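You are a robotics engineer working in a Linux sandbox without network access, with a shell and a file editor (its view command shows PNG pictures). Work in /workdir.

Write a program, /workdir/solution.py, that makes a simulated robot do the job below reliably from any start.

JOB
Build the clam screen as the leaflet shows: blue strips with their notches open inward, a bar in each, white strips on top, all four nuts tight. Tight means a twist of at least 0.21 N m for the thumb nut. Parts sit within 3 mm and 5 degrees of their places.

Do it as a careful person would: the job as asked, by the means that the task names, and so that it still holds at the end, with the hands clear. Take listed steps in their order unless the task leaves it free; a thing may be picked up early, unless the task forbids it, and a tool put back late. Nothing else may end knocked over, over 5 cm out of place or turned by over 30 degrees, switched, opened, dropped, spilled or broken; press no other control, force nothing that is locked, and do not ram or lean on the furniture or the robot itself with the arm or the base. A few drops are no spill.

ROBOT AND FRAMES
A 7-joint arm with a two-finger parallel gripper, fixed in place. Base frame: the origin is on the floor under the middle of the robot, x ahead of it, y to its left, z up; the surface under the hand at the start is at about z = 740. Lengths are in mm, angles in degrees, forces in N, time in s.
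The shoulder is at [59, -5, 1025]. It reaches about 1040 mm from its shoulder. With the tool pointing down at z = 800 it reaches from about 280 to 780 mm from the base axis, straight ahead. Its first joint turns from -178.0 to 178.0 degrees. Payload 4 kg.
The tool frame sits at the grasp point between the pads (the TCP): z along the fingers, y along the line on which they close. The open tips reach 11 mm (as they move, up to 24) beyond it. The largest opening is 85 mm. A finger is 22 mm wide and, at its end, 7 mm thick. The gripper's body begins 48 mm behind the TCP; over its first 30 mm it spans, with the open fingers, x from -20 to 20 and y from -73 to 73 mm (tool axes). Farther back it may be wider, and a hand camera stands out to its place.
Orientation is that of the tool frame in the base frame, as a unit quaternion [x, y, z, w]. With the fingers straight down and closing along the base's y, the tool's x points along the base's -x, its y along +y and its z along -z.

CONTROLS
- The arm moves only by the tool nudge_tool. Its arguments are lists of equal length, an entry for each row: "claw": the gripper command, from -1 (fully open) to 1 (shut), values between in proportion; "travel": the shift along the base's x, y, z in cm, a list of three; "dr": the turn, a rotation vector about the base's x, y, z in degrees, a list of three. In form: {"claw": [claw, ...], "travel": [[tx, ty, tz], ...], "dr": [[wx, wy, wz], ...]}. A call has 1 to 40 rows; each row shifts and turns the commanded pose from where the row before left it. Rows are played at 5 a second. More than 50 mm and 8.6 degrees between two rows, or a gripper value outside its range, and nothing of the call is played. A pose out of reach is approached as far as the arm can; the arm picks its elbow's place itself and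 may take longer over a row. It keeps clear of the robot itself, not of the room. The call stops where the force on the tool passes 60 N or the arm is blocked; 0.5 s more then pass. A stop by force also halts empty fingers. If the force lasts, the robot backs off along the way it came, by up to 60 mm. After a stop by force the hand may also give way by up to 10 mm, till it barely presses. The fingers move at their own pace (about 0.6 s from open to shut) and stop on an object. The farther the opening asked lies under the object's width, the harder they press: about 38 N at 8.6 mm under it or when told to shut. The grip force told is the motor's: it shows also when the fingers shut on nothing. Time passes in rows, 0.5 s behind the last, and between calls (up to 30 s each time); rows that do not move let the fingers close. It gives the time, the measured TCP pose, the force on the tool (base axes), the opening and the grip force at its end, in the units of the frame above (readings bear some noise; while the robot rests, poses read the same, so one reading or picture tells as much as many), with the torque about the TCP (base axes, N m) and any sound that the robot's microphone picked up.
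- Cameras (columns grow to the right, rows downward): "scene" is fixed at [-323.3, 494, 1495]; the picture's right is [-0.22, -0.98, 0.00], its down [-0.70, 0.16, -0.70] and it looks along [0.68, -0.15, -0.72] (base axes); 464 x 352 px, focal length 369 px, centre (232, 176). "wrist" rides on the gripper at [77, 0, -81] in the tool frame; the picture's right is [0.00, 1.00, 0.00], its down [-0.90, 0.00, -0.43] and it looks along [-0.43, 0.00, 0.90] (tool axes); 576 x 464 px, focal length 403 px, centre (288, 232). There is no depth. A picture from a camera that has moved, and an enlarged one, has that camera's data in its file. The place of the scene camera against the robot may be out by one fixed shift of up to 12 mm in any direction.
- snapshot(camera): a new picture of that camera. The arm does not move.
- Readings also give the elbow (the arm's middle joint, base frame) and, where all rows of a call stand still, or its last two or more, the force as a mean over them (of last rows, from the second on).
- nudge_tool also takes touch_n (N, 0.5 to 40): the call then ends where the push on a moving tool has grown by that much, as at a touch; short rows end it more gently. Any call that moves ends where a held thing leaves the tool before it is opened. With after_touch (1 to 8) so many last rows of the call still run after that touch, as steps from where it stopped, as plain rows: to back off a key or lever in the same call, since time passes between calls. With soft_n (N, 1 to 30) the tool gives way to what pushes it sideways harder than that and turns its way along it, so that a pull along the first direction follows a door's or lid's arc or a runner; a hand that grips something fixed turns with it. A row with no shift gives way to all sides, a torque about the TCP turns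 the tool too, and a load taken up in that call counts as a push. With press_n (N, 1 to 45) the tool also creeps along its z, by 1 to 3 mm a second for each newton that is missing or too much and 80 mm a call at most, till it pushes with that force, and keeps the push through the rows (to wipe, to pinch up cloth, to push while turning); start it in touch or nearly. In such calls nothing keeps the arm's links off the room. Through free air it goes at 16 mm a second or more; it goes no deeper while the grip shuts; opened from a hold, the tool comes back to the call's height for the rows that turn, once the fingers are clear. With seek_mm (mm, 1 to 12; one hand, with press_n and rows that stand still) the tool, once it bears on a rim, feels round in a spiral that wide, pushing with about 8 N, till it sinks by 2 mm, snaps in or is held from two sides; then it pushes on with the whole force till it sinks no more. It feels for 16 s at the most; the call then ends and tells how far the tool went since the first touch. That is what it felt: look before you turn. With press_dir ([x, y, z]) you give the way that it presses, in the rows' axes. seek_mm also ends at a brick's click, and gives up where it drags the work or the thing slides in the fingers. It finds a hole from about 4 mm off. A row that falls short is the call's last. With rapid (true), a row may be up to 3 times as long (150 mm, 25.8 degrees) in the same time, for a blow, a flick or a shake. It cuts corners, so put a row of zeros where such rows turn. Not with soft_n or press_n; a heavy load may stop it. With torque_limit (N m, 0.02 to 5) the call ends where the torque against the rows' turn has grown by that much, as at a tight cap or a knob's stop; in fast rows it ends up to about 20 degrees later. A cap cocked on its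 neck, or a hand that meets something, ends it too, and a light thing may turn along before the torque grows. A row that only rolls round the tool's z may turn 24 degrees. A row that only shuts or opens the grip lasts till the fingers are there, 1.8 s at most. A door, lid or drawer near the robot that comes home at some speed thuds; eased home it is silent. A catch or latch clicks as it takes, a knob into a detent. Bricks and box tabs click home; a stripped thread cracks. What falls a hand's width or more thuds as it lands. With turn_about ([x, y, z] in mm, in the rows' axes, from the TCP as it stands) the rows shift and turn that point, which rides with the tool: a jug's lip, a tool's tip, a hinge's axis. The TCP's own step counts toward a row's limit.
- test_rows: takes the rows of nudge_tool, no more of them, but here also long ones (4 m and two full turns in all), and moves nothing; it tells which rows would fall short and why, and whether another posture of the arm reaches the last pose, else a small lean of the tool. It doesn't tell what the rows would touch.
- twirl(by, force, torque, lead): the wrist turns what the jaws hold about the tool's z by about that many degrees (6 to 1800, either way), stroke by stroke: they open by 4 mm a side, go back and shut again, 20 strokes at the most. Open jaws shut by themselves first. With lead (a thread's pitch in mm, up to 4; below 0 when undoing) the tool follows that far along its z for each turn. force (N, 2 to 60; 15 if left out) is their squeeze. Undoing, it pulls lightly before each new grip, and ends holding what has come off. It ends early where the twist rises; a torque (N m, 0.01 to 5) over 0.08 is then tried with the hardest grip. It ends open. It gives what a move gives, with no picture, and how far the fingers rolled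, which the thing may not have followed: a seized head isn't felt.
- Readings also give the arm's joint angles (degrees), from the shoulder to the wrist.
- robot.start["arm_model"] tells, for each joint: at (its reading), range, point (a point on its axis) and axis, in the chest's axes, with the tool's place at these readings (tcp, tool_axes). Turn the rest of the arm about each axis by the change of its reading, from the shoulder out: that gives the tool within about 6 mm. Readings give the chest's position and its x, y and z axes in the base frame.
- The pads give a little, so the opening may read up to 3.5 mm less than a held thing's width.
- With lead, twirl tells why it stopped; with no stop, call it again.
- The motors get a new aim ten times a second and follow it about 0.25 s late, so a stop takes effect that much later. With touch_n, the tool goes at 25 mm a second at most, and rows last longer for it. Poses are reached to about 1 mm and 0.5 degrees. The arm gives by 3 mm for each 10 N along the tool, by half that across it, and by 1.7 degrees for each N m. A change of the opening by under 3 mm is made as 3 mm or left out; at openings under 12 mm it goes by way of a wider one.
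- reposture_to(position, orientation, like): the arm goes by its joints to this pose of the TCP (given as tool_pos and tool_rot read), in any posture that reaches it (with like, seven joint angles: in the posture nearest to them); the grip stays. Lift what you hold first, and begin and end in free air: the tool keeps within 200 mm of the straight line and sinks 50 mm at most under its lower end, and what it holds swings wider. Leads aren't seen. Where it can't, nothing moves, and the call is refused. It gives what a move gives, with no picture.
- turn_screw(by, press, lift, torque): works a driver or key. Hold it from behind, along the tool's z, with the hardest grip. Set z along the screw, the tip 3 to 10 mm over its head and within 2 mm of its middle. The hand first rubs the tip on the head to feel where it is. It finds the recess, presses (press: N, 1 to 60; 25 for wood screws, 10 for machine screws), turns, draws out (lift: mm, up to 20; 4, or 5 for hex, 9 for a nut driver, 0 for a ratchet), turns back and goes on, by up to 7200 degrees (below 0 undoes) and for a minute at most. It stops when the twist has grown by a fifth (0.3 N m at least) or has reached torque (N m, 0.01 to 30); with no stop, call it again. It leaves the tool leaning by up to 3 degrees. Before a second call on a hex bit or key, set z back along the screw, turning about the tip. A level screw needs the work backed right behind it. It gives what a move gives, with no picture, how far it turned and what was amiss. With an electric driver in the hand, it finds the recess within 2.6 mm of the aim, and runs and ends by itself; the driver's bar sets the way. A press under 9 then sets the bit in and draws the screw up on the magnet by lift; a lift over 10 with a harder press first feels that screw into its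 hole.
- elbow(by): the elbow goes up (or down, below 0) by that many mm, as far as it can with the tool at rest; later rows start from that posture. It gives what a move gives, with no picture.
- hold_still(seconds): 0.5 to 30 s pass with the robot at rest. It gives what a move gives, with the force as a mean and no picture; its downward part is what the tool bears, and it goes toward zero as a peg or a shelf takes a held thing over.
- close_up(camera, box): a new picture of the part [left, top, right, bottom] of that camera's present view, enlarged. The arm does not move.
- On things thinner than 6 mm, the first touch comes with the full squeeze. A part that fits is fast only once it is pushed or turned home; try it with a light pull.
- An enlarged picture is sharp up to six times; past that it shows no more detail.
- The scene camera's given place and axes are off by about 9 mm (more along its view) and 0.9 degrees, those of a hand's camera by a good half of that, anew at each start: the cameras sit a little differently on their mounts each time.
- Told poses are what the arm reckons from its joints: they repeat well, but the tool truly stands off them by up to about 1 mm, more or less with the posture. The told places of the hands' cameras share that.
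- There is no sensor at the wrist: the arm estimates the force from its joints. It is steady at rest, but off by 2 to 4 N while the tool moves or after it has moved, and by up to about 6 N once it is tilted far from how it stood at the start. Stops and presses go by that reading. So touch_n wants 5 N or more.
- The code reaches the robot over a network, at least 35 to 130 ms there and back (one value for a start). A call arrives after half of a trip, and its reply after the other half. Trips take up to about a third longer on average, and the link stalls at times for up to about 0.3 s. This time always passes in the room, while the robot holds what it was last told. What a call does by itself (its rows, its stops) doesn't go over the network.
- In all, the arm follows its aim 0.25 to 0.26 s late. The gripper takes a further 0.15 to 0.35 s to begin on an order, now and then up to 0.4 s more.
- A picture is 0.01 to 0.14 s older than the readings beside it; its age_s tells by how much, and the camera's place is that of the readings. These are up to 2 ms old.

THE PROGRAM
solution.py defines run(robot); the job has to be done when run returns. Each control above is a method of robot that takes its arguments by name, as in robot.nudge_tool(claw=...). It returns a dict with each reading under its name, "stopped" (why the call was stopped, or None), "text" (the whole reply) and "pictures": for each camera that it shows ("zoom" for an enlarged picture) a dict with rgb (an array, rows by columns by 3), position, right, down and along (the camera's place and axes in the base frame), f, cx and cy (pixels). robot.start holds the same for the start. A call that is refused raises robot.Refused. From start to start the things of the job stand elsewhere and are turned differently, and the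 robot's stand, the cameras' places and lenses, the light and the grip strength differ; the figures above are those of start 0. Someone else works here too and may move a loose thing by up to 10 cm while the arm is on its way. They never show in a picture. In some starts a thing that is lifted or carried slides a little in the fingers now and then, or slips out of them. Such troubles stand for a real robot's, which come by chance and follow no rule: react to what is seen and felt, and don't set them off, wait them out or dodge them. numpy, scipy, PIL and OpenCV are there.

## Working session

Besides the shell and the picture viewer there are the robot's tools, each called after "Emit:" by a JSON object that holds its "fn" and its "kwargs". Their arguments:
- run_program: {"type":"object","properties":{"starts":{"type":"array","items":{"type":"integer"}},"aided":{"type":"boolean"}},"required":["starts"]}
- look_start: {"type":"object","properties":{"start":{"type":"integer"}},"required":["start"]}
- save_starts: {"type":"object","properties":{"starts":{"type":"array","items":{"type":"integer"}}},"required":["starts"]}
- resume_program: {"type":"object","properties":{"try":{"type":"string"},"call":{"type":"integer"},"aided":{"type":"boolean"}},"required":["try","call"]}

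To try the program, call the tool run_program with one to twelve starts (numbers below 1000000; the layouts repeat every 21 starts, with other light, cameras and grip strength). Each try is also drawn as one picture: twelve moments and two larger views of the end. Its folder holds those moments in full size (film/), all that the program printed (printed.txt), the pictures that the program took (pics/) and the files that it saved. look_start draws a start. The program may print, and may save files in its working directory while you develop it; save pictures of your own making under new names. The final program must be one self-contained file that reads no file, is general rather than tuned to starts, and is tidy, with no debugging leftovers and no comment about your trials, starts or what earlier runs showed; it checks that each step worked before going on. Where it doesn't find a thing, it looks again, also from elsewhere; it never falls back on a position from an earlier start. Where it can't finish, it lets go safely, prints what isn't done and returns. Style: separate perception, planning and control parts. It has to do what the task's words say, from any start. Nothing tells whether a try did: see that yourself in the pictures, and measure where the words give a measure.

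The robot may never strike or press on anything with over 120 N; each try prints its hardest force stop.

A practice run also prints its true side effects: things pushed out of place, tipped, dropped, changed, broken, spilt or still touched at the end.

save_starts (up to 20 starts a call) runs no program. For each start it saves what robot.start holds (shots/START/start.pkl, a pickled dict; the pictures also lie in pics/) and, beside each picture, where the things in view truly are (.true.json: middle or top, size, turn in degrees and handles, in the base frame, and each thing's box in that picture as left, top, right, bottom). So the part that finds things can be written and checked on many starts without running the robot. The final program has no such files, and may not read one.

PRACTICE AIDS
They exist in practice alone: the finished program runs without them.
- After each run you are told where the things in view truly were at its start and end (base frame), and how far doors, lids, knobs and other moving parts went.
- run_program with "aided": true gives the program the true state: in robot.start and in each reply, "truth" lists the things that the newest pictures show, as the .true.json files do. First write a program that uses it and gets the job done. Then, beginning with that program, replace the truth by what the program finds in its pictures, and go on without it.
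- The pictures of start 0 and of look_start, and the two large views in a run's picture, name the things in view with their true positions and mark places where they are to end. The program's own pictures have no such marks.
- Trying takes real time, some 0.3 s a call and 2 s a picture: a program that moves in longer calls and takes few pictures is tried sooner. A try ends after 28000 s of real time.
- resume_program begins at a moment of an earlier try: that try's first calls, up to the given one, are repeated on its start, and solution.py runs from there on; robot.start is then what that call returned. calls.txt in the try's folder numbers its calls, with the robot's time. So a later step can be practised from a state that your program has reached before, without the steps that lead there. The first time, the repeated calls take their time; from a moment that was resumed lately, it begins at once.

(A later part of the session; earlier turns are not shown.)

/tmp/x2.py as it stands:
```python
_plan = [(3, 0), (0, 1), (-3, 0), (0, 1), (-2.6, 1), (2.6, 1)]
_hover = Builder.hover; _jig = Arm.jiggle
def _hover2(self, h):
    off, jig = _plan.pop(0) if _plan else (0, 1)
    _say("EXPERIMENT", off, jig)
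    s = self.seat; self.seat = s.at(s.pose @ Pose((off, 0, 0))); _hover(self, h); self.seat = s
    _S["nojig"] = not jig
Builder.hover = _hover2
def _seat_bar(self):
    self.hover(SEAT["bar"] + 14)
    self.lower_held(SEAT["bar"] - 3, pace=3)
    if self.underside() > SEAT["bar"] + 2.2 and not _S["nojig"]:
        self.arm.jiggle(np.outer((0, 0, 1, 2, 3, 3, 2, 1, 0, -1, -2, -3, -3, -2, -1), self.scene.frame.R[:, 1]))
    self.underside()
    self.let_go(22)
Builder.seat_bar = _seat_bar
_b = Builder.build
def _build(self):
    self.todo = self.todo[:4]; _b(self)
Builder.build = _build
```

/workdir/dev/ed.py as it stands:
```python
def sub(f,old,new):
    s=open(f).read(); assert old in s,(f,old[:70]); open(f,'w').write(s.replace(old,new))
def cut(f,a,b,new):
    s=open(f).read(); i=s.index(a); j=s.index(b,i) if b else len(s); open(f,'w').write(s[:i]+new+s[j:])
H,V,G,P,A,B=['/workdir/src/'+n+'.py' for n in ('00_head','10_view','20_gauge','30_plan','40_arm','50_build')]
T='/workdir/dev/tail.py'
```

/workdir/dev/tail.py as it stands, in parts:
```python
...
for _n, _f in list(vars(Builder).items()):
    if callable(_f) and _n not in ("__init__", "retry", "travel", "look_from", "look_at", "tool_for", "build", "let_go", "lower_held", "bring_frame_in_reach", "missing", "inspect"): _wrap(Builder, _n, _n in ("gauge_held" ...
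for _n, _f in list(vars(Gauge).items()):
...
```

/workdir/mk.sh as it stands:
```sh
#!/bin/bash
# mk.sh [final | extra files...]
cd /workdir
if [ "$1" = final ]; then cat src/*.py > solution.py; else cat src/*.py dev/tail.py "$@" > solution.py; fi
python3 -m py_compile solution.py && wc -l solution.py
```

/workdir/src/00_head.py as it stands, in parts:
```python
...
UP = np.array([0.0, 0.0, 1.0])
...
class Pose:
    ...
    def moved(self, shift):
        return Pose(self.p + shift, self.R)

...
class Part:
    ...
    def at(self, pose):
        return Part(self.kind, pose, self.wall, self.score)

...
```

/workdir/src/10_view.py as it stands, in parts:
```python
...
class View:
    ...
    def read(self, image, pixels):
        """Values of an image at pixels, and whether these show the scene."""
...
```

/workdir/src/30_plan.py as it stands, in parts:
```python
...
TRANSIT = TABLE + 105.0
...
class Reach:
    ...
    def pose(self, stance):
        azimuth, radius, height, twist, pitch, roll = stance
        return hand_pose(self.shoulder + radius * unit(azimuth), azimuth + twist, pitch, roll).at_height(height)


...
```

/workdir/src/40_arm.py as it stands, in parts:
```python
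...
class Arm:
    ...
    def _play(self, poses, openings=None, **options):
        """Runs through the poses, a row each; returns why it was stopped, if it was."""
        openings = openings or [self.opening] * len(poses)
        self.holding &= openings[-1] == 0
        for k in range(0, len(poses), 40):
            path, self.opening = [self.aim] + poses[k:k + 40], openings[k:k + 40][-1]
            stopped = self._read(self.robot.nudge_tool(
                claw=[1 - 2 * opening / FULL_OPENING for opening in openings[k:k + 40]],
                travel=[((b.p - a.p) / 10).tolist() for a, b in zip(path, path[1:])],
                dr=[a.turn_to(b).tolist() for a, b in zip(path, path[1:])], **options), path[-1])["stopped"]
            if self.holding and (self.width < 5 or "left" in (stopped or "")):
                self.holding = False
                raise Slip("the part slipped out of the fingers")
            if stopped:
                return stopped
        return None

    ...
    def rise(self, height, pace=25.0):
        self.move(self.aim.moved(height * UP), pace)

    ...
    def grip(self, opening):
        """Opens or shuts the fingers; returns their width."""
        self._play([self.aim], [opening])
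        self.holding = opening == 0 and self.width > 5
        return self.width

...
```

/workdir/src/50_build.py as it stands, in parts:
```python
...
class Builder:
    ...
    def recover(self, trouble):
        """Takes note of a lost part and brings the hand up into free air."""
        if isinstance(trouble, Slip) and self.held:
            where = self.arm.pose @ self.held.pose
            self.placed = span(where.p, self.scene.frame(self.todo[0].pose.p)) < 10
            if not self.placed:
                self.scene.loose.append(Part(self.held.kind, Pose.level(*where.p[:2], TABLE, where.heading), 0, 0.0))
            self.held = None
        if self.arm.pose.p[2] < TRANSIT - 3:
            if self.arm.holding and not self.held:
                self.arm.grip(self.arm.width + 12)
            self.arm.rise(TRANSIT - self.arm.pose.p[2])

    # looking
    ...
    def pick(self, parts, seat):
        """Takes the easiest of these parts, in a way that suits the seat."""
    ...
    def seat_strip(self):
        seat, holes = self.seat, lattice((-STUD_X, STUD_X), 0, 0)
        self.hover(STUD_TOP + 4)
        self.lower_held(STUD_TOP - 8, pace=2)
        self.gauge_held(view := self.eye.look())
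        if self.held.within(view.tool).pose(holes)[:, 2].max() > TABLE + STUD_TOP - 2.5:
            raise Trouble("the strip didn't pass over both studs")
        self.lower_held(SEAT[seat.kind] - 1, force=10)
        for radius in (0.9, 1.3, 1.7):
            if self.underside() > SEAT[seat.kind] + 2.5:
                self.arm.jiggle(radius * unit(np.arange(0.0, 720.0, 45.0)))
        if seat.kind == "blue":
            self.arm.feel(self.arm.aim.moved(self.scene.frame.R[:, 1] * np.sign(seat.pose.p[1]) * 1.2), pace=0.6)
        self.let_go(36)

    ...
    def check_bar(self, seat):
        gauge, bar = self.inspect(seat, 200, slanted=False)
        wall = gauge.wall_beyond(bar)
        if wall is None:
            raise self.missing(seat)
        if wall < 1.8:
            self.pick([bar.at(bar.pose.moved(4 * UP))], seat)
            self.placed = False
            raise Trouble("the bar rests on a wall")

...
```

View /workdir/runs/015_start0/film.png

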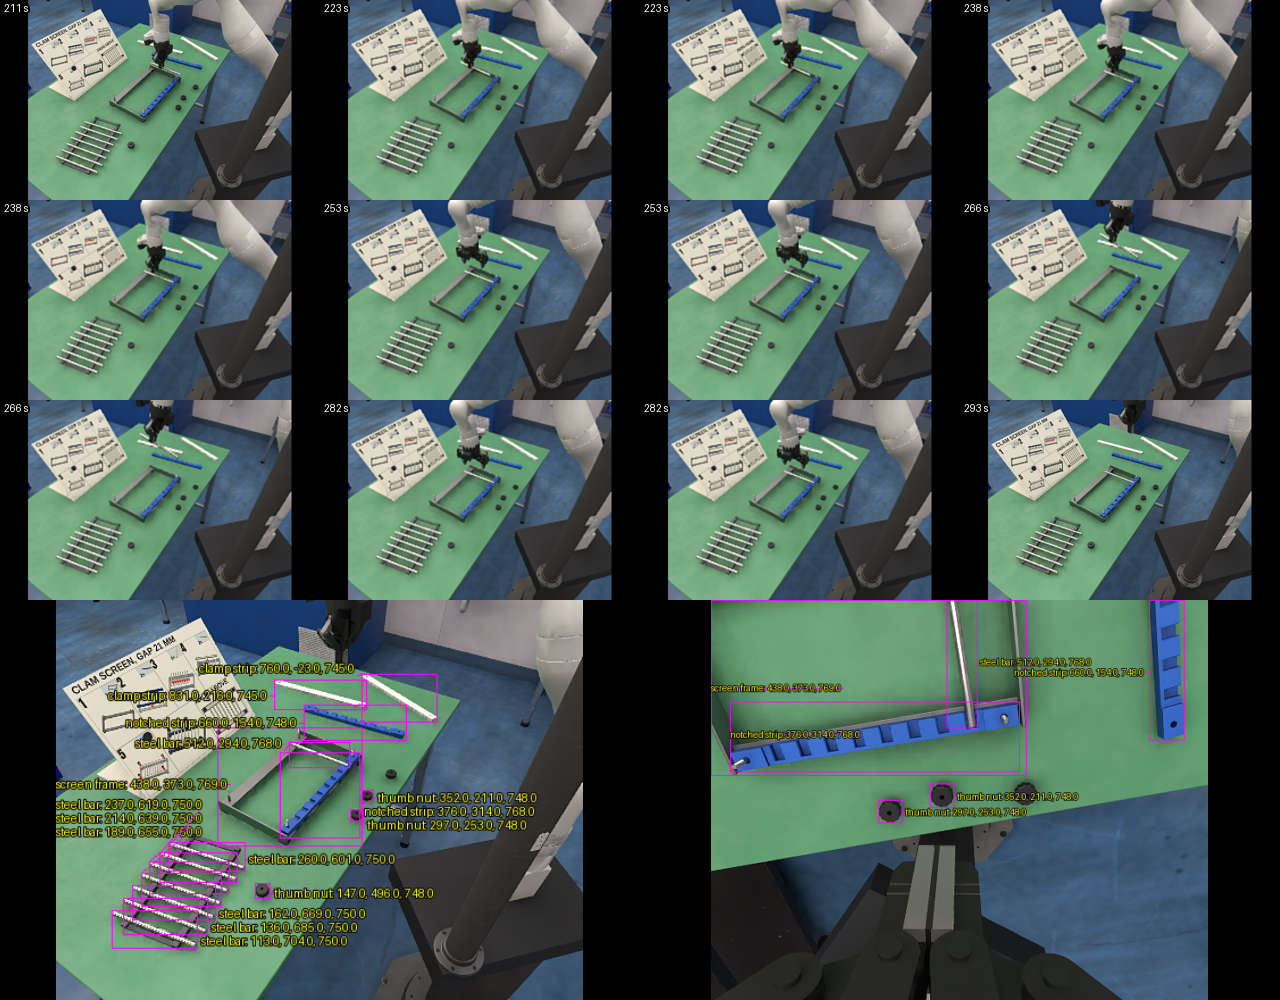

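```bash
cd /workdir && grep -E 'c(3[89]|4[0-9]|5[0-9]|6[0-6]) ' runs/013_start0/log.txt | grep -E 'grasp|nudge|repos|REFU' | sed -e 's/  */ /g' | cut -c1-150; head -3 runs/015_start0/calls.txt; wc -l runs/015_start0/calls.txt
```

```text
 61.9 c38 = grasp pic17 [blue[618.55 239.36 740. 42.75 0. 0. ]w0,pick[76.1 0. 24.97][-0. -0. 0.] o40]
 81.2 c39 . nudge 7 [631.0, 190.2, 968.7] F [-0.3, 2.0, 1.1] w 85.2 q [1, 48, -24, 52, 3, 83, 94] 
 81.2 c40 = grasp pic18 [blue[618.48 240.03 740. 42.62 0. 0. ]w1,pick[76.1 0. 24.97][-0. -0. 0.] o40]
 85.0 c41 . nudge 14 [674.5, 291.8, 791.1] F [0.4, 2.2, 0.5] w 40.5 q [25, 65, -1, 43, 1, 72, 17] 
 86.7 c43 . nudge 5 {'touch_n': 8.0} [674.3, 291.6, 764.6] F [-1.2, 2.3, 0.5] w 40.5 q [25, 67, -1, 44, 1, 69, 17] 
 88.1 c44 . nudge 1 [674.3, 291.8, 765.4] F [0.0, 2.5, 0.4] w 21.9 q [25, 67, -1, 44, 1, 69, 17] 
 89.6 c45 . nudge 5 [675.2, 291.7, 788.9] F [0.4, 0.6, -0.3] w 21.9 q [25, 66, -1, 43, 1, 71, 17] 
 93.6 c46 . nudge 17 [336.8, 419.2, 833.9] F [-1.2, 4.0, -0.4] w 21.9 q [43, 41, -21, 92, 18, 50, 61] 
 95.5 c48 . nudge 6 [321.1, 370.2, 827.9] F [-1.1, 1.7, 1.2] w 21.9 q [41, 37, -21, 102, 19, 44, 61] 
 97.1 c49 . nudge 5 [321.0, 370.3, 828.0] F [0.3, 3.3, 0.3] w 21.9 q [42, 37, -20, 102, 18, 44, 62] 
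 98.6 c50 . nudge 5 [321.6, 370.3, 827.7] F [-3.5, 2.0, 0.5] w 21.9 q [41, 37, -20, 102, 18, 44, 62] 
 100.4 c51 . nudge 6 {'touch_n': 8.0} [321.0, 369.8, 817.2] F [0.1, 0.7, -1.8] w 21.9 q [42, 38, -20, 103, 18, 42, 61] 
 102.7 c53 . nudge 8 {'touch_n': 11} [321.3, 369.8, 785.6] F [-1.0, 2.0, -0.6] w 21.9 q [43, 41, -18, 104, 20, 38, 60] 
 103.6 c54 . nudge 2 {'touch_n': 8.0} [320.8, 369.4, 786.0] F [2.2, 3.4, -0.3] w 21.9 q [43, 41, -18, 104, 20, 38, 60] 
 104.8 c55 . nudge 1 [320.4, 369.5, 786.1] F [-0.7, 1.9, 1.1] w 36.4 q [43, 41, -18, 104, 20, 39, 60] 
 109.6 c56 . nudge 21 [456.6, 339.6, 1023.7] F [-2.5, 3.3, 2.3] w 85.2 q [39, 42, 6, 51, -10, 101, -23] 
 109.6 c57 = grasp pic22 [blue[661.4 153.39 740. 50.88 0. 0. ]w0,pick[76.1 0. 24.97][-0. -0. 0.] o40]
 112.2 c58 . nudge 9 [619.7, 183.2, 967.9] F [0.6, 0.6, 0.3] w 85.2 q [38, 36, 24, 75, -4, 61, -45] 
 112.2 c59 = grasp pic23 [blue[661.72 153.82 740. 51.12 0. 0. ]w1,pick[76.1 0. 24.97][-0. -0. 0.] o40]
 116.1 c60 . nudge 15 [709.1, 212.8, 790.0] F [-1.6, 2.4, 0.7] w 40.5 q [18, 66, -1, 42, 1, 72, 33] 
 117.9 c62 . nudge 5 {'touch_n': 8.0} [709.2, 212.9, 764.4] F [-0.7, 2.4, 1.0] w 40.5 q [18, 68, -1, 42, 1, 70, 33] 
 119.0 c63 . nudge 1 [709.4, 213.0, 765.0] F [-2.3, 3.5, 2.7] w 21.9 q [18, 68, -1, 43, 1, 69, 33] 
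 120.6 c64 . nudge 5 [709.4, 213.0, 789.1] F [-0.9, 2.5, 0.2] w 21.9 q [18, 66, -1, 42, 1, 72, 33] 
 125.0 c65 . nudge 19 [532.5, 323.2, 833.8] F [0.3, 2.4, 0.9] w 21.9 q [46, 48, 22, 76, -18, 60, -68] 
 224.3 c119 = grasp pic39 [bar[259.45 600.81 745. 56. 0. 0. ]w0,pick[24.71 0. 21.97][-0. -0. 0.] o20]
 228.3 c121 = grasp pic40 [bar[260.23 601.57 745. 55.88 0. 0. ]w0,pick[24.71 0. 21.97][-0. -0. 0.] o20]
 248.3 c133 = grasp pic43 [bar[237.27 620.34 745. 56. 0. 0. ]w0,pick[24.71 0. 21.97][-0. -0. 0.] o24]
 252.4 c135 = grasp pic44 [bar[236.96 619.98 745. 55.88 0. 0. ]w0,pick[24.71 0. 21.97][-0. -0. 0.] o20]
 272.8 c147 = grasp pic47 [bar[214.04 639.33 745. 55.88 0. 0. ]w0,pick[24.71 0. 21.97][-0. -0. 0.] o24]
 276.8 c149 = grasp pic48 [bar[213.98 639.7 745. 55.88 0. 0. ]w0,pick[24.71 0. 21.97][-0. -0. 0.] o20]
 296.9 c161 = grasp pic51 [bar[188.75 655.48 745. 55.88 0. 0. ]w0,pick[24.71 0. 21.97][-0. -0. 0.] o24]
 300.9 c163 = grasp pic52 [bar[188.59 655.73 745. 55.88 0. 0. ]w0,pick[24.71 0. 21.97][-0. -0. 0.] o20]
 320.7 c175 = grasp pic55 [bar[161.88 669.19 745. 55.88 0. 0. ]w0,pick[23.19 0. 21.8 ][-0. 7. 0.] o20]
 325.9 c178 = grasp pic56 [bar[161.68 669.5 745. 55.88 0. 0. ]w0,pick[23.19 0. 21.8 ][-0. 7. 0.] o20]
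1 5.7 s nudge_tool
2 5.8 s snapshot
3 8.2 s nudge_tool
168 runs/015_start0/calls.txt
```

```bash
cd /workdir && cat > /tmp/e.py <<'E'
exec(open('/workdir/dev/ed.py').read())
sub(B,'self.pick([bar.at(bar.pose.moved(4 * UP))], seat)','self.pick([bar], seat)')
sub(B,'''        if self.arm.pose.p[2] < TRANSIT - 3:
            if self.arm.holding and not self.held:
                self.arm.grip(self.arm.width + 12)
            self.arm.rise(TRANSIT - self.arm.pose.p[2])
''','''        if not self.held and self.arm.pose.p[2] < TRANSIT - 3 and self.arm.opening == 0:
            self.arm.grip(self.arm.width + 12)
''')
sub(A,'''            if self.holding and (self.width < 5 or "left" in (stopped or "")):''','''            if (self.holding and self.width < 5) or "left the tool" in (stopped or ""):''')
sub(B,'"""Takes note of a lost part and brings the hand up into free air."""','"""Takes note of a lost part, and lets go of anything that was caught by mistake."""')
sub('/tmp/x2.py','self.todo[:4]','self.todo[:6]')
sub('/tmp/x2.py','''def _hover2(self, h):
''','''def _hover2(self, h):
    if self.seat.kind != "bar": return _hover(self, h)
''')
E
python3 /tmp/e.py; ./mk.sh /tmp/x2.py
```

```text
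1698 solution.py
```

Emit:
{"fn": "run_program", "kwargs": {"starts": [0,7]}}

```text
start 0: the program ran to its end; ended at 267 s after 149 calls; force stops 0; side effects: none; picture: runs/016_start0/film.png
truly, at the start (base frame, mm): screen frame middle [434.0, 371.0, 769.0], turned -48.0 degrees; steel bar middle [112.0, 705.0, 750.0], turned -34.0 degrees; steel bar middle [135.0, 685.0, 750.0], turned -34.0 degrees; steel bar middle [161.0, 669.0, 750.0], turned -34.0 degrees; steel bar middle [187.0, 656.0, 750.0], turned -34.0 degrees; steel bar middle [213.0, 639.0, 750.0], turned -34.0 degrees; steel bar middle [236.0, 620.0, 750.0], turned -34.0 degrees; steel bar middle [259.0, 601.0, 750.0], turned -34.0 degrees; steel bar middle [285.0, 585.0, 750.0], turned -34.0 degrees; notched strip middle [618.0, 240.0, 748.0], turned 43.0 degrees; clamp strip middle [831.0, 216.0, 745.0], turned -130.0 degrees; notched strip middle [660.0, 154.0, 748.0], turned 51.0 degrees; clamp strip middle [760.0, -23.0, 745.0], turned 24.0 degrees; thumb nut middle [297.0, 253.0, 748.0], turned -73.0 degrees; thumb nut middle [352.0, 211.0, 748.0], turned 87.0 degrees; thumb nut middle [147.0, 496.0, 748.0], turned -32.0 degrees
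truly, at the end (base frame, mm): screen frame middle [435.0, 371.0, 769.0], turned -48.0 degrees; steel bar middle [112.0, 704.0, 750.0], turned -34.0 degrees; steel bar middle [136.0, 685.0, 750.0], turned -34.0 degrees; steel bar middle [161.0, 669.0, 750.0], turned -34.0 degrees; steel bar middle [188.0, 655.0, 750.0], turned -34.0 degrees; steel bar middle [444.0, 359.0, 770.0], turned -47.0 degrees; steel bar middle [466.0, 336.0, 770.0], turned -47.0 degrees; steel bar middle [487.0, 313.0, 770.0], turned -47.0 degrees; steel bar middle [508.0, 291.0, 770.0], turned -47.0 degrees; notched strip middle [372.0, 313.0, 768.0], turned 132.0 degrees; clamp strip middle [831.0, 216.0, 745.0], turned -130.0 degrees; notched strip middle [498.0, 429.0, 768.0], turned -48.0 degrees; clamp strip middle [760.0, -23.0, 745.0], turned 24.0 degrees; thumb nut middle [297.0, 253.0, 748.0], turned -73.0 degrees; thumb nut middle [352.0, 211.0, 748.0], turned 87.0 degrees; thumb nut middle [147.0, 496.0, 748.0], turned -32.0 degrees
troubles: 1

start 7: the program ran to its end; ended at 299 s after 168 calls; force stops 0; side effects: none; picture: runs/016_start7/film.png
truly, at the start (base frame, mm): screen frame middle [450.0, 149.0, 769.0], turned -87.0 degrees; steel bar middle [521.0, 592.0, 750.0], turned -83.0 degrees; steel bar middle [522.0, 562.0, 750.0], turned -83.0 degrees; steel bar middle [526.0, 532.0, 750.0], turned -83.0 degrees; steel bar middle [534.0, 503.0, 750.0], turned -83.0 degrees; steel bar middle [538.0, 473.0, 750.0], turned -83.0 degrees; steel bar middle [538.0, 443.0, 750.0], turned -83.0 degrees; steel bar middle [539.0, 413.0, 750.0], turned -83.0 degrees; steel bar middle [545.0, 383.0, 750.0], turned -83.0 degrees; notched strip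 middle [455.0, -75.0, 748.0], turned 1.0 degrees; clamp strip middle [428.0, -175.0, 745.0], turned 1.0 degrees; notched strip middle [452.0, -124.0, 748.0], turned 0.0 degrees; clamp strip middle [559.0, -356.0, 745.0], turned 20.0 degrees; thumb nut middle [390.0, 403.0, 748.0], turned 152.0 degrees; thumb nut middle [264.0, -97.0, 748.0], turned -2.0 degrees; thumb nut middle [336.0, 389.0, 748.0], turned -99.0 degrees
truly, at the end (base frame, mm): screen frame middle [449.0, 149.0, 769.0], turned -87.0 degrees; steel bar middle [522.0, 592.0, 750.0], turned -84.0 degrees; steel bar middle [522.0, 562.0, 750.0], turned -83.0 degrees; steel bar middle [527.0, 532.0, 750.0], turned -83.0 degrees; steel bar middle [534.0, 504.0, 750.0], turned -83.0 degrees; steel bar middle [449.0, 134.0, 770.0], turned -87.0 degrees; steel bar middle [451.0, 104.0, 770.0], turned -87.0 degrees; steel bar middle [453.0, 72.0, 770.0], turned -87.0 degrees; steel bar middle [455.0, 41.0, 770.0], turned -87.0 degrees; notched strip middle [364.0, 145.0, 768.0], turned 93.0 degrees; clamp strip middle [428.0, -175.0, 745.0], turned 1.0 degrees; notched strip middle [535.0, 155.0, 768.0], turned -87.0 degrees; clamp strip middle [559.0, -356.0, 745.0], turned 20.0 degrees; thumb nut middle [390.0, 403.0, 748.0], turned 152.0 degrees; thumb nut middle [264.0, -97.0, 748.0], turned -2.0 degrees; thumb nut middle [336.0, 389.0, 748.0], turned -99.0 degrees
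troubles: 2
```

```bash
cd /workdir; for r in runs/016*; do echo $r; grep -E 'EXPERI|underside|wall_beyond|strip_lift|TROUBLE|press_n|Error' $r/log.txt | sed -e 's/  */ /g' -e 's/ q \[.*//' | uniq | cut -c1-150 | awk '/underside/{printf "u%s ",$6; next}{print}'; done
```

```text
runs/016_start0
u61.79 u49.22 u18.78  104.4 c54 = strip_lift pic22 0.53
u61.23 u48.85 u39.55  131.0 c69 . nudge 18 {'press_n': 8, 'press_dir': [0, 0, -1]} [551.0, 371.9, 784.7] F [-2.0, 1.8, 7.1] w 21.9
u18.50  141.8 c73 = strip_lift pic27 1.10
 158.1 c83 EXPERIMENT 3 0
u39.35 u30.11  167.8 c89 = wall_beyond pic31 0.00
 175.8 c94 !! TROUBLE check_bar pic32 the bar rests on a wall
 181.2 c98 EXPERIMENT 0 1
u38.82 u23.33  189.4 c103 = wall_beyond pic35 3.10
 204.3 c112 EXPERIMENT -3 0
u39.05 u27.15  212.9 c117 = wall_beyond pic39 4.08
 228.2 c126 EXPERIMENT 0 1
u39.31 u25.17  240.5 c133 = wall_beyond pic43 3.98
 255.4 c142 EXPERIMENT -2.6 1
u38.72 u24.30  263.7 c147 = wall_beyond pic47 3.23
runs/016_start7
u61.61 u49.68 u40.78  109.0 c52 . nudge 18 {'press_n': 8, 'press_dir': [0, 0, -1]} [360.7, 217.0, 806.2] F [-2.4, -0.7, 8.7] w 22.0
u40.58  113.2 c53 . nudge 18 {'press_n': 8, 'press_dir': [0, 0, -1]} [360.6, 217.0, 806.2] F [-2.3, -1.7, 6.6] w 22.0
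u40.88  117.4 c54 . nudge 18 {'press_n': 8, 'press_dir': [0, 0, -1]} [359.9, 216.8, 794.1] F [2.3, 0.0, 2.5] w 22.0
 122.7 c58 = strip_lift pic22 0.48
 135.4 c66 !! TROUBLE pick pic24 the part slipped out of the fingers
u61.44 u49.12 u18.71  170.7 c88 = strip_lift pic30 2.06
 184.4 c97 EXPERIMENT 3 0
u39.14 u29.50  192.5 c102 = wall_beyond pic34 4.01
 207.1 c111 EXPERIMENT 0 1
u39.09 u25.03  218.8 c118 = wall_beyond pic38 4.01
 233.6 c127 EXPERIMENT -3 0
u38.78 u28.76  244.9 c134 = wall_beyond pic42 0.00
 252.9 c139 !! TROUBLE check_bar pic43 the bar rests on a wall
 257.9 c143 EXPERIMENT 0 1
u39.13 u23.42  269.0 c150 = wall_beyond pic46 3.43
 283.6 c159 EXPERIMENT -2.6 1
u39.16 u27.57  291.0 c162 . nudge 17 {'press_n': 8, 'press_dir': [0, 0, -1]} [467.4, 136.2, 787.4] F [4.2, -2.0, 5.6] w 10.1
u24.89  296.1 c165 = wall_beyond pic50 3.27
```

```bash
cd /workdir; sed -n '/c4[6-9] /,/c8[0-2] /p' runs/016_start7/log.txt | sed -e 's/  */ /g' -e 's/ 0\. 0\. *\]/]/g' -e "s/{'touch_n': \([0-9.]*\)}/T\1/" | uniq | head -90 | cut -c1-210
```

```text
 99.6 c46 . nudge 18 [405.7, 243.6, 833.6] F [-0.9, -1.0, 1.5] w 22.0 q [27, 32, -11, 108, 9, 40, 49] 
 99.6 c47 = part pic20 [409.18 172.65 807.12 93.27 -0.94 -0.11]
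 99.6 c47 = gauge_held pic20 None
 99.6 c47 grip [71.9 -0.7 25.42] [-0.13 -0.71 -0.03]
 99.6 c47 = frame pic20 [448.28 149.48 740. 93.15]
 99.6 c47 > seat_strip
 99.6 c47 > hover 61.50
 101.6 c48 . nudge 6 [360.0, 216.7, 827.1] F [-1.1, -0.3, 1.6] w 22.0 q [29, 28, -10, 118, 9, 35, 48] 
 101.6 c48 = underside pic20 61.61
 103.3 c49 . nudge 6 T8.0 [360.1, 216.7, 815.0] F [-0.9, -0.7, 1.4] w 22.0 q [29, 30, -9, 118, 10, 33, 48] 
 103.3 c50 = part pic21 [363.48 145.39 789.27 93.15 -0.17 0.04]
 103.3 c50 = gauge_held pic21 None
 103.3 c50 grip [71.93 -0.7 25.25] [-0.01 -0.71 -0.06]
 103.3 c50 = underside pic21 49.68
 104.9 c51 . nudge 8 T10 [360.3, 217.0, 806.3] F [-1.0, -1.0, 2.9] w 22.0 q [29, 31, -9, 119, 10, 31, 48] stopped in row 5: the force on the tool changed by as much as was asked; the commanded pose now lies on 
 104.9 c51 = underside pic21 40.78
 109.0 c52 . nudge 18 {'press_n': 8, 'press_dir': [0, 0, -1]} [360.7, 217.0, 806.2] F [-2.4, -0.7, 8.7] w 22.0 q [29, 31, -9, 119, 10, 31, 47] 
 109.0 c52 = underside pic21 40.58
 113.2 c53 . nudge 18 {'press_n': 8, 'press_dir': [0, 0, -1]} [360.6, 217.0, 806.2] F [-2.3, -1.7, 6.6] w 22.0 q [29, 31, -9, 119, 10, 31, 47] 
 113.2 c53 = underside pic21 40.88
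 117.4 c54 . nudge 18 {'press_n': 8, 'press_dir': [0, 0, -1]} [359.9, 216.8, 794.1] F [2.3, 0.0, 2.5] w 22.0 q [30, 33, -9, 120, 11, 29, 46] 
 118.4 c55 . nudge 2 T8.0 [359.8, 216.8, 794.2] F [2.3, 0.0, 2.6] w 22.0 q [30, 33, -9, 120, 11, 29, 46] 
 119.5 c56 . nudge 1 [358.9, 217.0, 793.9] F [2.0, -0.8, 2.1] w 36.4 q [30, 33, -9, 120, 11, 29, 46] 
 119.5 c56 > check_strip blue[ 0. 85. 20. 0.]w1
 122.7 c57 . nudge 13 [432.4, 185.2, 1020.6] F [-1.3, -1.4, 1.4] w 85.1 q [30, 27, 4, 78, 0, 90, 7] 
 122.7 c58 = frame pic22 [450.12 150.9 740. 93.15]
 122.7 c58 = strip_lift pic22 0.48
 122.7 c58 > fit 0
 122.7 c58 > find blue blue[ 0. -85. 20. 0.]w-1
 122.7 c58 = grasp pic22 [blue[ 452.51 -121.17 740. -0.5]w1,pick[71.02 0. 24.97][-0. -0. 0.] o40]
 125.7 c59 . nudge 11 [439.8, -175.0, 960.9] F [0.5, -0.3, 1.5] w 85.1 q [-61, 27, -37, 96, 1, 64, 99] 
 127.4 c60 . repos 0 {'position': [439.7693658144491, -174.7420445747529, 961.0549990611527], 'like': [-35.18214566322371, 22.581282028543445, 0.0, 96.62167587781855, 15.576734140222342, 66.35728812416077, 115.
 127.4 c61 = wall_side pic23 1
 127.4 c61 > pick [blue[ 453.29 -122.41 740. -0.62]w1] blue[ 0. -85. 20. 0.]w-1
 127.4 c61 = grasp pic23 [blue[ 453.29 -122.41 740. -0.62]w1,pick[71.02 0. 24.97][-0. -0. 0.] o40]
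 131.0 c62 . nudge 14 [523.3, -123.1, 790.8] F [-0.4, -0.3, 1.6] w 39.6 q [-10, 41, 7, 99, -8, 41, 21] 
 131.0 c63 = part pic24 [ 452.78 -122.09 740.18 -0.48 -0. -0. ]
 132.7 c64 . nudge 5 T8.0 [524.0, -122.8, 765.6] F [-0.1, -0.8, 2.2] w 39.6 q [-10, 44, 7, 100, -8, 37, 21] 
 133.9 c65 . nudge 1 [523.9, -122.7, 765.5] F [-0.4, -0.7, 2.1] w 22.0 q [-10, 44, 7, 100, -8, 37, 21] 
 135.4 c66 . nudge 5 [524.0, -122.9, 789.6] F [-0.6, -0.7, 0.3] w 0.0 q [-10, 41, 7, 99, -7, 40, 21] stopped in row 5: the held thing left the tool; the commanded pose is now the measured one {'stopped in row 5
 135.4 c66 !! TROUBLE pick pic24 the part slipped out of the fingers
 135.4 c66 > recover the part slipped out of the fingers
 136.7 c67 . nudge 1 [523.9, -122.9, 789.5] F [-0.7, -0.7, 0.3] w 12.1 q [-10, 41, 7, 99, -7, 40, 21] 
 136.7 c67 > fit 1
 136.7 c67 > find_frame
 136.7 c67 > spot_frame
 140.1 c68 . nudge 14 [448.4, 148.0, 1068.3] F [0.1, -0.6, 0.6] w 84.8 q [25, 11, 3, 90, 1, 74, -22] 
 140.1 c69 = frame pic25 [449.92 150.43 740. 92.96]
 140.1 c69 > find blue blue[ 0. -85. 20. 0.]w-1
 140.1 c69 = grasp pic25 [blue[ 452.98 -122.38 740. -0.46]w0,pick[71.02 0. 24.97][-0. -0. 0.] o40]
 143.6 c70 . nudge 13 [440.2, -68.9, 960.2] F [0.6, -0.4, 1.0] w 84.8 q [20, 15, 23, 110, 11, 54, -85] 
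 143.6 c71 = wall_side pic26 1
 143.6 c71 > pick [blue[ 453.25 -125.17 740. -1.62]w1] blue[ 0. -85. 20. 0.]w-1
 143.6 c71 = grasp pic26 [blue[ 453.25 -125.17 740. -1.62]w1,pick[71.02 0. 24.97][-0. -0. 0.] o40]
 147.4 c72 . nudge 15 [523.9, -127.5, 790.3] F [1.5, -1.2, 1.1] w 40.0 q [-17, 42, -2, 98, 2, 40, 12] 
 147.4 c73 = part pic27 [ 454.42 -123.78 740.43 -1.46 -0. -0. ]
 149.1 c74 . nudge 5 T8.0 [525.8, -125.5, 765.0] F [2.9, -1.1, 3.4] w 40.0 q [-17, 44, -2, 99, 2, 37, 12] 
 150.2 c75 . nudge 1 [525.9, -125.5, 764.9] F [3.0, -1.0, 3.3] w 22.0 q [-17, 44, -2, 99, 2, 37, 12] 
 151.8 c76 . nudge 5 [525.8, -125.3, 788.8] F [-0.3, -1.4, -0.4] w 22.0 q [-17, 42, -2, 98, 2, 40, 12] 
 151.8 c76 > line_up
 155.7 c77 . nudge 17 [495.0, 56.8, 834.4] F [1.0, -0.9, 1.2] w 22.0 q [21, 34, 21, 105, -17, 44, -78] 
 155.7 c78 = part pic28 [491.16 128.07 808.25 -86.68 -0.55 -0.48]
 155.7 c78 = gauge_held pic28 None
 155.7 c78 grip [71.79 -0.69 25.44] [-0.09 -0.74 -0.03]
 155.7 c78 = frame pic28 [450.34 150.15 740. 93.02]
 155.7 c78 > seat_strip
 155.7 c78 > hover 61.50
 157.6 c79 . nudge 6 [538.6, 82.8, 826.7] F [1.1, -0.4, 1.7] w 22.0 q [22, 39, 20, 97, -18, 47, -81] 
 159.1 c80 . nudge 5 [538.3, 83.1, 827.2] F [0.8, -0.9, 1.5] w 22.0 q [22, 39, 20, 97, -18, 47, -81] 
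 269.0 c150 = frame pic46 [449.4 150.63 740. 92.89]
 269.0 c150 = wall_beyond pic46 3.43
 269.0 c150 > fit 0
 269.0 c150 > find bar bar[-15.5 0. 25. 90.]w0
 269.0 c150 = grasp pic46 [bar[538.42 473.59 745. 6.]w0,pick[19.63 0. 21.97][-0. -0. 0.] o24]
 272.4 c151 . nudge 13 [516.3, 423.8, 964.0] F [-0.1, -1.0, 0.1] w 84.8 q [27, 39, -25, 71, 12, 59, 14] 
 272.4 c152 > pick [bar[537.15 474.51 745. 6.13]w0,bar[534.01 504.35 745. 6.]w0] bar[-15.5 0. 25. 90.]w0
 272.4 c152 = grasp pic47 [bar[537.15 474.51 745. 6.13]w0,pick[19.63 0. 21.97][-0. -0. 0.] o24]
 275.6 c153 . nudge 12 [556.3, 477.1, 793.3] F [1.3, -1.0, 1.4] w 24.5 q [42, 67, -6, 40, 6, 74, -40] 
 275.6 c154 = part pic48 [537.27 474.74 745. 6.37]
 277.3 c155 . nudge 5 T8.0 [556.6, 476.7, 767.4] F [-0.2, -1.9, 3.1] w 24.5 q [42, 69, -6, 41, 6, 71, -40] 
 278.5 c156 . nudge 1 [556.4, 476.6, 767.3] F [-0.2, -1.8, 3.0] w 10.1 q [42, 69, -6, 41, 6, 71, -40] 
 280.0 c157 . nudge 5 [556.6, 476.8, 791.7] F [-0.4, -1.5, -0.8] w 10.1 q [42, 67, -6, 40, 6, 73, -40] 
 280.0 c157 > line_up
 283.6 c158 . nudge 15 [494.9, 137.6, 832.5] F [0.8, -1.2, 1.4] w 10.1 q [12, 35, -8, 102, 7, 44, -20] 
 283.6 c159 = part pic49 [476.8 136.32 810.09 3.11 -0.08 -0.01]
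 283.6 c159 = gauge_held pic49 None
 283.6 c159 grip [18.22 0.08 22.4 ] [ 0. -0. -0.]
 283.6 c159 = frame pic49 [449.05 150.61 740. 92.93]
 283.6 c159 EXPERIMENT -2.6 1
 283.6 c159 > hover 39.00
```

```bash
cd /workdir && cat src/50_build.py | sed -n 1,75p
```

```text
# ------------------------------------------------------------------- the job

GRIP_WIDTH = {"blue": 22.0, "white": 22.0, "bar": 10.0, "nut": 26.5}
NUT_TORQUE = 0.4


class Builder:
    """Carries out the leaflet's steps and checks each of them."""

    def __init__(self, robot):
        self.arm = Arm(robot)
        self.eye = Eye(robot, self.arm)
        self.scene = Scene()
        self.reach = Reach(robot.start)
        self.planner = Planner(self.scene, self.eye, self.reach)
        self.todo = seats()
        self.held = None      # the part in the fingers, in the tool's axes
        self.seat = None      # its seat, turned the way that it goes in
        self.placed = False   # whether a part has been left on the seat that is next to do

    def build(self):
        self.get_bearings()
        while self.todo:
            self.retry(self.fit, 9)
            self.scene.fitted.append(self.todo.pop(0))
            self.placed = False

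    def retry(self, step, times):
        for attempt in range(times):
            try:
                return step(attempt)
            except Trouble as trouble:
                self.recover(trouble)
                if attempt == times - 1:
                    raise

    def recover(self, trouble):
        """Takes note of a lost part, and lets go of anything that was caught by mistake."""
        if isinstance(trouble, Slip) and self.held:
            where = self.arm.pose @ self.held.pose
            self.placed = span(where.p, self.scene.frame(self.todo[0].pose.p)) < 10
            if not self.placed:
                self.scene.loose.append(Part(self.held.kind, Pose.level(*where.p[:2], TABLE, where.heading), 0, 0.0))
            self.held = None
        if not self.held and self.arm.pose.p[2] < TRANSIT - 3 and self.arm.opening == 0:
            self.arm.grip(self.arm.width + 12)

    # looking

    def travel(self, goal, opening=None):
        arm = self.arm
        arm.follow(self.planner.route(arm.aim, arm.joints[6], goal, max(arm.width, opening or 0), self.held), opening)

    def look_from(self, tool):
        self.travel(tool, None if self.held else FULL_OPENING)
        if not self.held and tool.p[2] > TRANSIT + 60:
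            self.arm.straighten(self.reach.joints(tool))
        return self.eye.look()

    def look_at(self, points, distance, across=None):
        return self.look_from(self.planner.viewpoint(points, distance, self.arm.pose.heading, across, self.held))

    def survey(self, shift=0.0):
        return [self.look_from(self.reach.pose(np.add(stance, (-shift, -shift, 0, 0, 0, 0)))) for stance in SURVEY]

    def get_bearings(self):
        """Finds everything, and learns from the frame how the camera sits on the hand."""
        views = []
        for shift in (0, 14, 7):
            views += self.survey(shift)
            self.eye.tie_to_arm(views)
            if self.scene.note_fixtures(views):
                break
        else:
            raise Trouble("can't find the frame and the leaflet")
```

```bash
cd /workdir && python3 - <<'E'
exec(open('/workdir/dev/ed.py').read())
sub(B,'for radius in (0.9, 1.3, 1.7):','for radius in (1.5, 1.9, 1.9):')
E
cat > dev/sum.sh <<'E'
#!/bin/bash
# sum.sh prefix : short digest of runs
for r in /workdir/runs/$1*; do echo "== $(basename $r)"; sed -e 's/  */ /g' $r/log.txt | awk '
/= underside/{ if($6!=u){u=$6}; next}
/> check_strip|> check_bar|> tighten/{printf "u%.1f ",u; next}
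/press_n/{printf "J(%.0f) ",u; next}
/= strip_lift/{printf "L%s ",$6; next}
/= wall_beyond/{printf "W%s ",$6; next}
/ twirl /{match($0,/rolled.: [-0-9.]*/); printf "t%d%s ",substr($0,RSTART+9,RLENGTH-9),($0~/torque asked/?"!":($0~/\] [a-z]/?"?":"")); next}
/= touch_top/{printf "top%s ",$6; next}
/> clear_or_draw/{printf "DRAW "; next}
/> set_down/{printf "SETDOWN "; next}
/> survey/{printf "S "; next}
/TROUBLE|Error|Traceback/{print "\n  " substr($0,1,150)}
END{print ""}'; done
E
chmod +x dev/sum.sh; sed -i 's/("gauge_held", "underside")/("gauge_held", "underside", "touch_top")/' dev/tail.py; dev/sum.sh 016; ./mk.sh
```

```text
== 016_start0
S u18.8 L0.53 J(40) u18.5 L1.10 u30.1 W0.00 
   175.8 c94 !! TROUBLE check_bar pic32 the bar rests on a wall
u23.3 W3.10 u27.1 W4.08 u25.2 W3.98 u24.3 W3.23 
== 016_start7
S J(41) J(41) J(41) u40.9 L0.48 
   135.4 c66 !! TROUBLE pick pic24 the part slipped out of the fingers
u18.7 L2.06 u29.5 W4.01 u25.0 W4.01 u28.8 W0.00 
   252.9 c139 !! TROUBLE check_bar pic43 the bar rests on a wall
u23.4 W3.43 J(28) u24.9 W3.27 
1677 solution.py
```

Emit:
{"fn": "run_program", "kwargs": {"starts": [22,23,27,34]}}

```text
start 22: the program ran to its end; ended at 1398 s after 339 calls; force stops 0; side effects: none; picture: runs/017_start22/film.png
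truly, at the start (base frame, mm): screen frame middle [507.0, 374.0, 769.0], turned -51.0 degrees; steel bar middle [249.0, 734.0, 750.0], turned -70.0 degrees; steel bar middle [257.0, 705.0, 750.0], turned -70.0 degrees; steel bar middle [268.0, 677.0, 750.0], turned -70.0 degrees; steel bar middle [281.0, 650.0, 750.0], turned -70.0 degrees; steel bar middle [292.0, 622.0, 750.0], turned -70.0 degrees; steel bar middle [300.0, 593.0, 750.0], turned -70.0 degrees; steel bar middle [307.0, 564.0, 750.0], turned -70.0 degrees; steel bar middle [319.0, 536.0, 750.0], turned -70.0 degrees; notched strip middle [606.0, 156.0, 748.0], turned 41.0 degrees; clamp strip middle [726.0, 105.0, 745.0], turned 44.0 degrees; notched strip middle [684.0, 154.0, 748.0], turned 47.0 degrees; clamp strip middle [837.0, 57.0, 745.0], turned 47.0 degrees; thumb nut middle [250.0, 437.0, 748.0], turned 81.0 degrees; thumb nut middle [277.0, 313.0, 748.0], turned 28.0 degrees; thumb nut middle [256.0, 367.0, 748.0], turned 106.0 degrees
truly, at the end (base frame, mm): screen frame middle [507.0, 374.0, 769.0], turned -51.0 degrees; steel bar middle [439.0, 458.0, 770.0], turned 129.0 degrees; steel bar middle [458.0, 435.0, 770.0], turned 129.0 degrees; steel bar middle [478.0, 410.0, 770.0], turned -51.0 degrees; steel bar middle [496.0, 385.0, 770.0], turned 129.0 degrees; steel bar middle [516.0, 361.0, 770.0], turned -51.0 degrees; steel bar middle [535.0, 337.0, 770.0], turned -51.0 degrees; steel bar middle [555.0, 313.0, 770.0], turned -51.0 degrees; steel bar middle [574.0, 289.0, 770.0], turned -51.0 degrees; notched strip middle [440.0, 320.0, 768.0], turned 129.0 degrees; clamp strip middle [440.0, 322.0, 780.0], turned -51.0 degrees; notched strip middle [573.0, 428.0, 768.0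], turned -51.0 degrees; clamp strip middle [573.0, 428.0, 780.0], turned -51.0 degrees; thumb nut middle [351.0, 433.0, 794.0], turned 62.0 degrees; thumb nut middle [484.0, 539.0, 794.0], turned -8.0 degrees; thumb nut middle [530.0, 210.0, 794.0], turned 66.0 degrees
troubles: 1

start 23: the program ran to its end; ended at 5212 s after 2641 calls; force stops 0; side effects: none; picture: runs/017_start23/film.png
truly, at the start (base frame, mm): screen frame middle [381.0, 407.0, 769.0], turned -44.0 degrees; steel bar middle [-9.0, 639.0, 750.0], turned -17.0 degrees; steel bar middle [19.0, 627.0, 750.0], turned -17.0 degrees; steel bar middle [48.0, 619.0, 750.0], turned -17.0 degrees; steel bar middle [78.0, 614.0, 750.0], turned -17.0 degrees; steel bar middle [106.0, 606.0, 750.0], turned -17.0 degrees; steel bar middle [134.0, 594.0, 750.0], turned -17.0 degrees; steel bar middle [162.0, 583.0, 750.0], turned -17.0 degrees; steel bar middle [191.0, 575.0, 750.0], turned -17.0 degrees; notched strip middle [507.0, 211.0, 748.0], turned 50.0 degrees; clamp strip middle [653.0, 164.0, 745.0], turned 54.0 degrees; notched strip middle [572.0, 187.0, 748.0], turned 45.0 degrees; clamp strip middle [757.0, 94.0, 745.0], turned -120.0 degrees; thumb nut middle [279.0, 183.0, 748.0], turned 91.0 degrees; thumb nut middle [94.0, 337.0, 748.0], turned -89.0 degrees; thumb nut middle [234.0, 262.0, 748.0], turned 56.0 degrees
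truly, at the end (base frame, mm): screen frame middle [381.0, 407.0, 769.0], turned -44.0 degrees; steel bar middle [302.0, 483.0, 770.0], turned -44.0 degrees; steel bar middle [325.0, 461.0, 770.0], turned -44.0 degrees; steel bar middle [347.0, 440.0, 770.0], turned -44.0 degrees; steel bar middle [369.0, 418.0, 770.0], turned -44.0 degrees; steel bar middle [391.0, 396.0, 770.0], turned -44.0 degrees; steel bar middle [414.0, 375.0, 770.0], turned -44.0 degrees; steel bar middle [436.0, 352.0, 770.0], turned -44.0 degrees; steel bar middle [458.0, 331.0, 770.0], turned -44.0 degrees; notched strip middle [440.0, 469.0, 768.0], turned -44.0 degrees; clamp strip middle [322.0, 347.0, 780.0], turned 136.0 degrees; notched strip middle [321.0, 346.0, 768.0], turned 136.0 degrees; clamp strip middle [440.0, 468.0, 780.0], turned 136.0 degrees; thumb nut middle [424.0, 247.0, 794.0], turned 90.0 degrees; thumb nut middle [94.0, 337.0, 748.0], turned -89.0 degrees; thumb nut middle [542.0, 368.0, 794.0], turned 11.0 degrees
Not finished: can't find a loose nut. Still to fit: nut.
troubles: 12

start 27: the program ran to its end; ended at 679 s after 309 calls; force stops 0; side effects: none; picture: runs/017_start27/film.png
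truly, at the start (base frame, mm): screen frame middle [613.0, 460.0, 769.0], turned -60.0 degrees; steel bar middle [198.0, 666.0, 750.0], turned -28.0 degrees; steel bar middle [223.0, 650.0, 750.0], turned -28.0 degrees; steel bar middle [251.0, 637.0, 750.0], turned -28.0 degrees; steel bar middle [279.0, 626.0, 750.0], turned -28.0 degrees; steel bar middle [306.0, 613.0, 750.0], turned -28.0 degrees; steel bar middle [331.0, 597.0, 750.0], turned -28.0 degrees; steel bar middle [356.0, 581.0, 750.0], turned -28.0 degrees; steel bar middle [384.0, 568.0, 750.0], turned -28.0 degrees; notched strip middle [727.0, 266.0, 748.0], turned 46.0 degrees; clamp strip middle [874.0, 230.0, 745.0], turned 45.0 degrees; notched strip middle [837.0, 259.0, 748.0], turned -135.0 degrees; clamp strip middle [899.0, 156.0, 745.0], turned 41.0 degrees; thumb nut middle [482.0, 321.0, 748.0], turned -93.0 degrees; thumb nut middle [558.0, 264.0, 748.0], turned -56.0 degrees; thumb nut middle [556.0, 184.0, 748.0], turned 130.0 degrees
truly, at the end (base frame, mm): screen frame middle [524.0, 358.0, 769.0], turned -46.0 degrees; steel bar middle [448.0, 437.0, 770.0], turned -46.0 degrees; steel bar middle [470.0, 414.0, 770.0], turned -46.0 degrees; steel bar middle [491.0, 392.0, 770.0], turned -46.0 degrees; steel bar middle [512.0, 370.0, 770.0], turned -46.0 degrees; steel bar middle [534.0, 348.0, 770.0], turned -45.0 degrees; steel bar middle [556.0, 326.0, 770.0], turned -46.0 degrees; steel bar middle [600.0, 282.0, 770.0], turned -45.0 degrees; steel bar middle [578.0, 304.0, 770.0], turned -45.0 degrees; notched strip middle [463.0, 299.0, 768.0], turned 135.0 degrees; clamp strip middle [874.0, 230.0, 745.0], turned 45.0 degrees; notched strip middle [585.0, 419.0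, 768.0], turned -46.0 degrees; clamp strip middle [899.0, 156.0, 745.0], turned 41.0 degrees; thumb nut middle [84.0, 690.0, 748.0], turned -35.0 degrees; thumb nut middle [750.0, 12.0, 748.0], turned 147.0 degrees; thumb nut middle [683.0, 144.0, 748.0], turned 3.0 degrees
Not finished: the white strip's hole is not in sight. Still to fit: white, white, nut, nut, nut, nut.
troubles: 10

start 34: the program ran to its end; ended at 1370 s after 365 calls; force stops 0; side effects: none; picture: runs/017_start34/film.png
truly, at the start (base frame, mm): screen frame middle [523.0, 55.0, 769.0], turned -90.0 degrees; steel bar middle [522.0, 502.0, 750.0], turned -79.0 degrees; steel bar middle [525.0, 472.0, 750.0], turned -79.0 degrees; steel bar middle [532.0, 443.0, 750.0], turned -79.0 degrees; steel bar middle [541.0, 414.0, 750.0], turned -79.0 degrees; steel bar middle [547.0, 385.0, 750.0], turned -79.0 degrees; steel bar middle [550.0, 355.0, 750.0], turned -79.0 degrees; steel bar middle [553.0, 325.0, 750.0], turned -79.0 degrees; steel bar middle [561.0, 296.0, 750.0], turned -79.0 degrees; notched strip middle [419.0, -175.0, 748.0], turned 12.0 degrees; clamp strip middle [434.0, -297.0, 745.0], turned 1.0 degrees; notched strip middle [472.0, -380.0, 748.0], turned -168.0 degrees; clamp strip middle [533.0, -473.0, 745.0], turned -177.0 degrees; thumb nut middle [325.0, 192.0, 748.0], turned -56.0 degrees; thumb nut middle [389.0, 183.0, 748.0], turned 68.0 degrees; thumb nut middle [305.0, 368.0, 748.0], turned -50.0 degrees
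truly, at the end (base frame, mm): screen frame middle [522.0, 56.0, 769.0], turned -90.0 degrees; steel bar middle [522.0, 165.0, 770.0], turned -90.0 degrees; steel bar middle [521.0, 134.0, 770.0], turned -89.0 degrees; steel bar middle [521.0, 103.0, 770.0], turned -90.0 degrees; steel bar middle [522.0, 72.0, 770.0], turned -90.0 degrees; steel bar middle [522.0, 41.0, 770.0], turned -90.0 degrees; steel bar middle [521.0, 10.0, 770.0], turned -89.0 degrees; steel bar middle [522.0, -21.0, 770.0], turned -89.0 degrees; steel bar middle [522.0, -52.0, 770.0], turned -90.0 degrees; notched strip middle [437.0, 56.0, 768.0], turned 90.0 degrees; clamp strip middle [437.0, 56.0, 780.0], turned 90.0 degrees; notched strip middle [607.0, 57.0, 768.0], turned -90.0 degrees; clamp strip middle [607.0, 57.0, 780.0], turned 90.0 degrees; thumb nut middle [437.0, -87.0, 794.0], turned -109.0 degrees; thumb nut middle [607.0, -86.0, 794.0], turned 19.0 degrees; thumb nut middle [436.0, 199.0, 794.0], turned -101.0 degrees
troubles: 2
```

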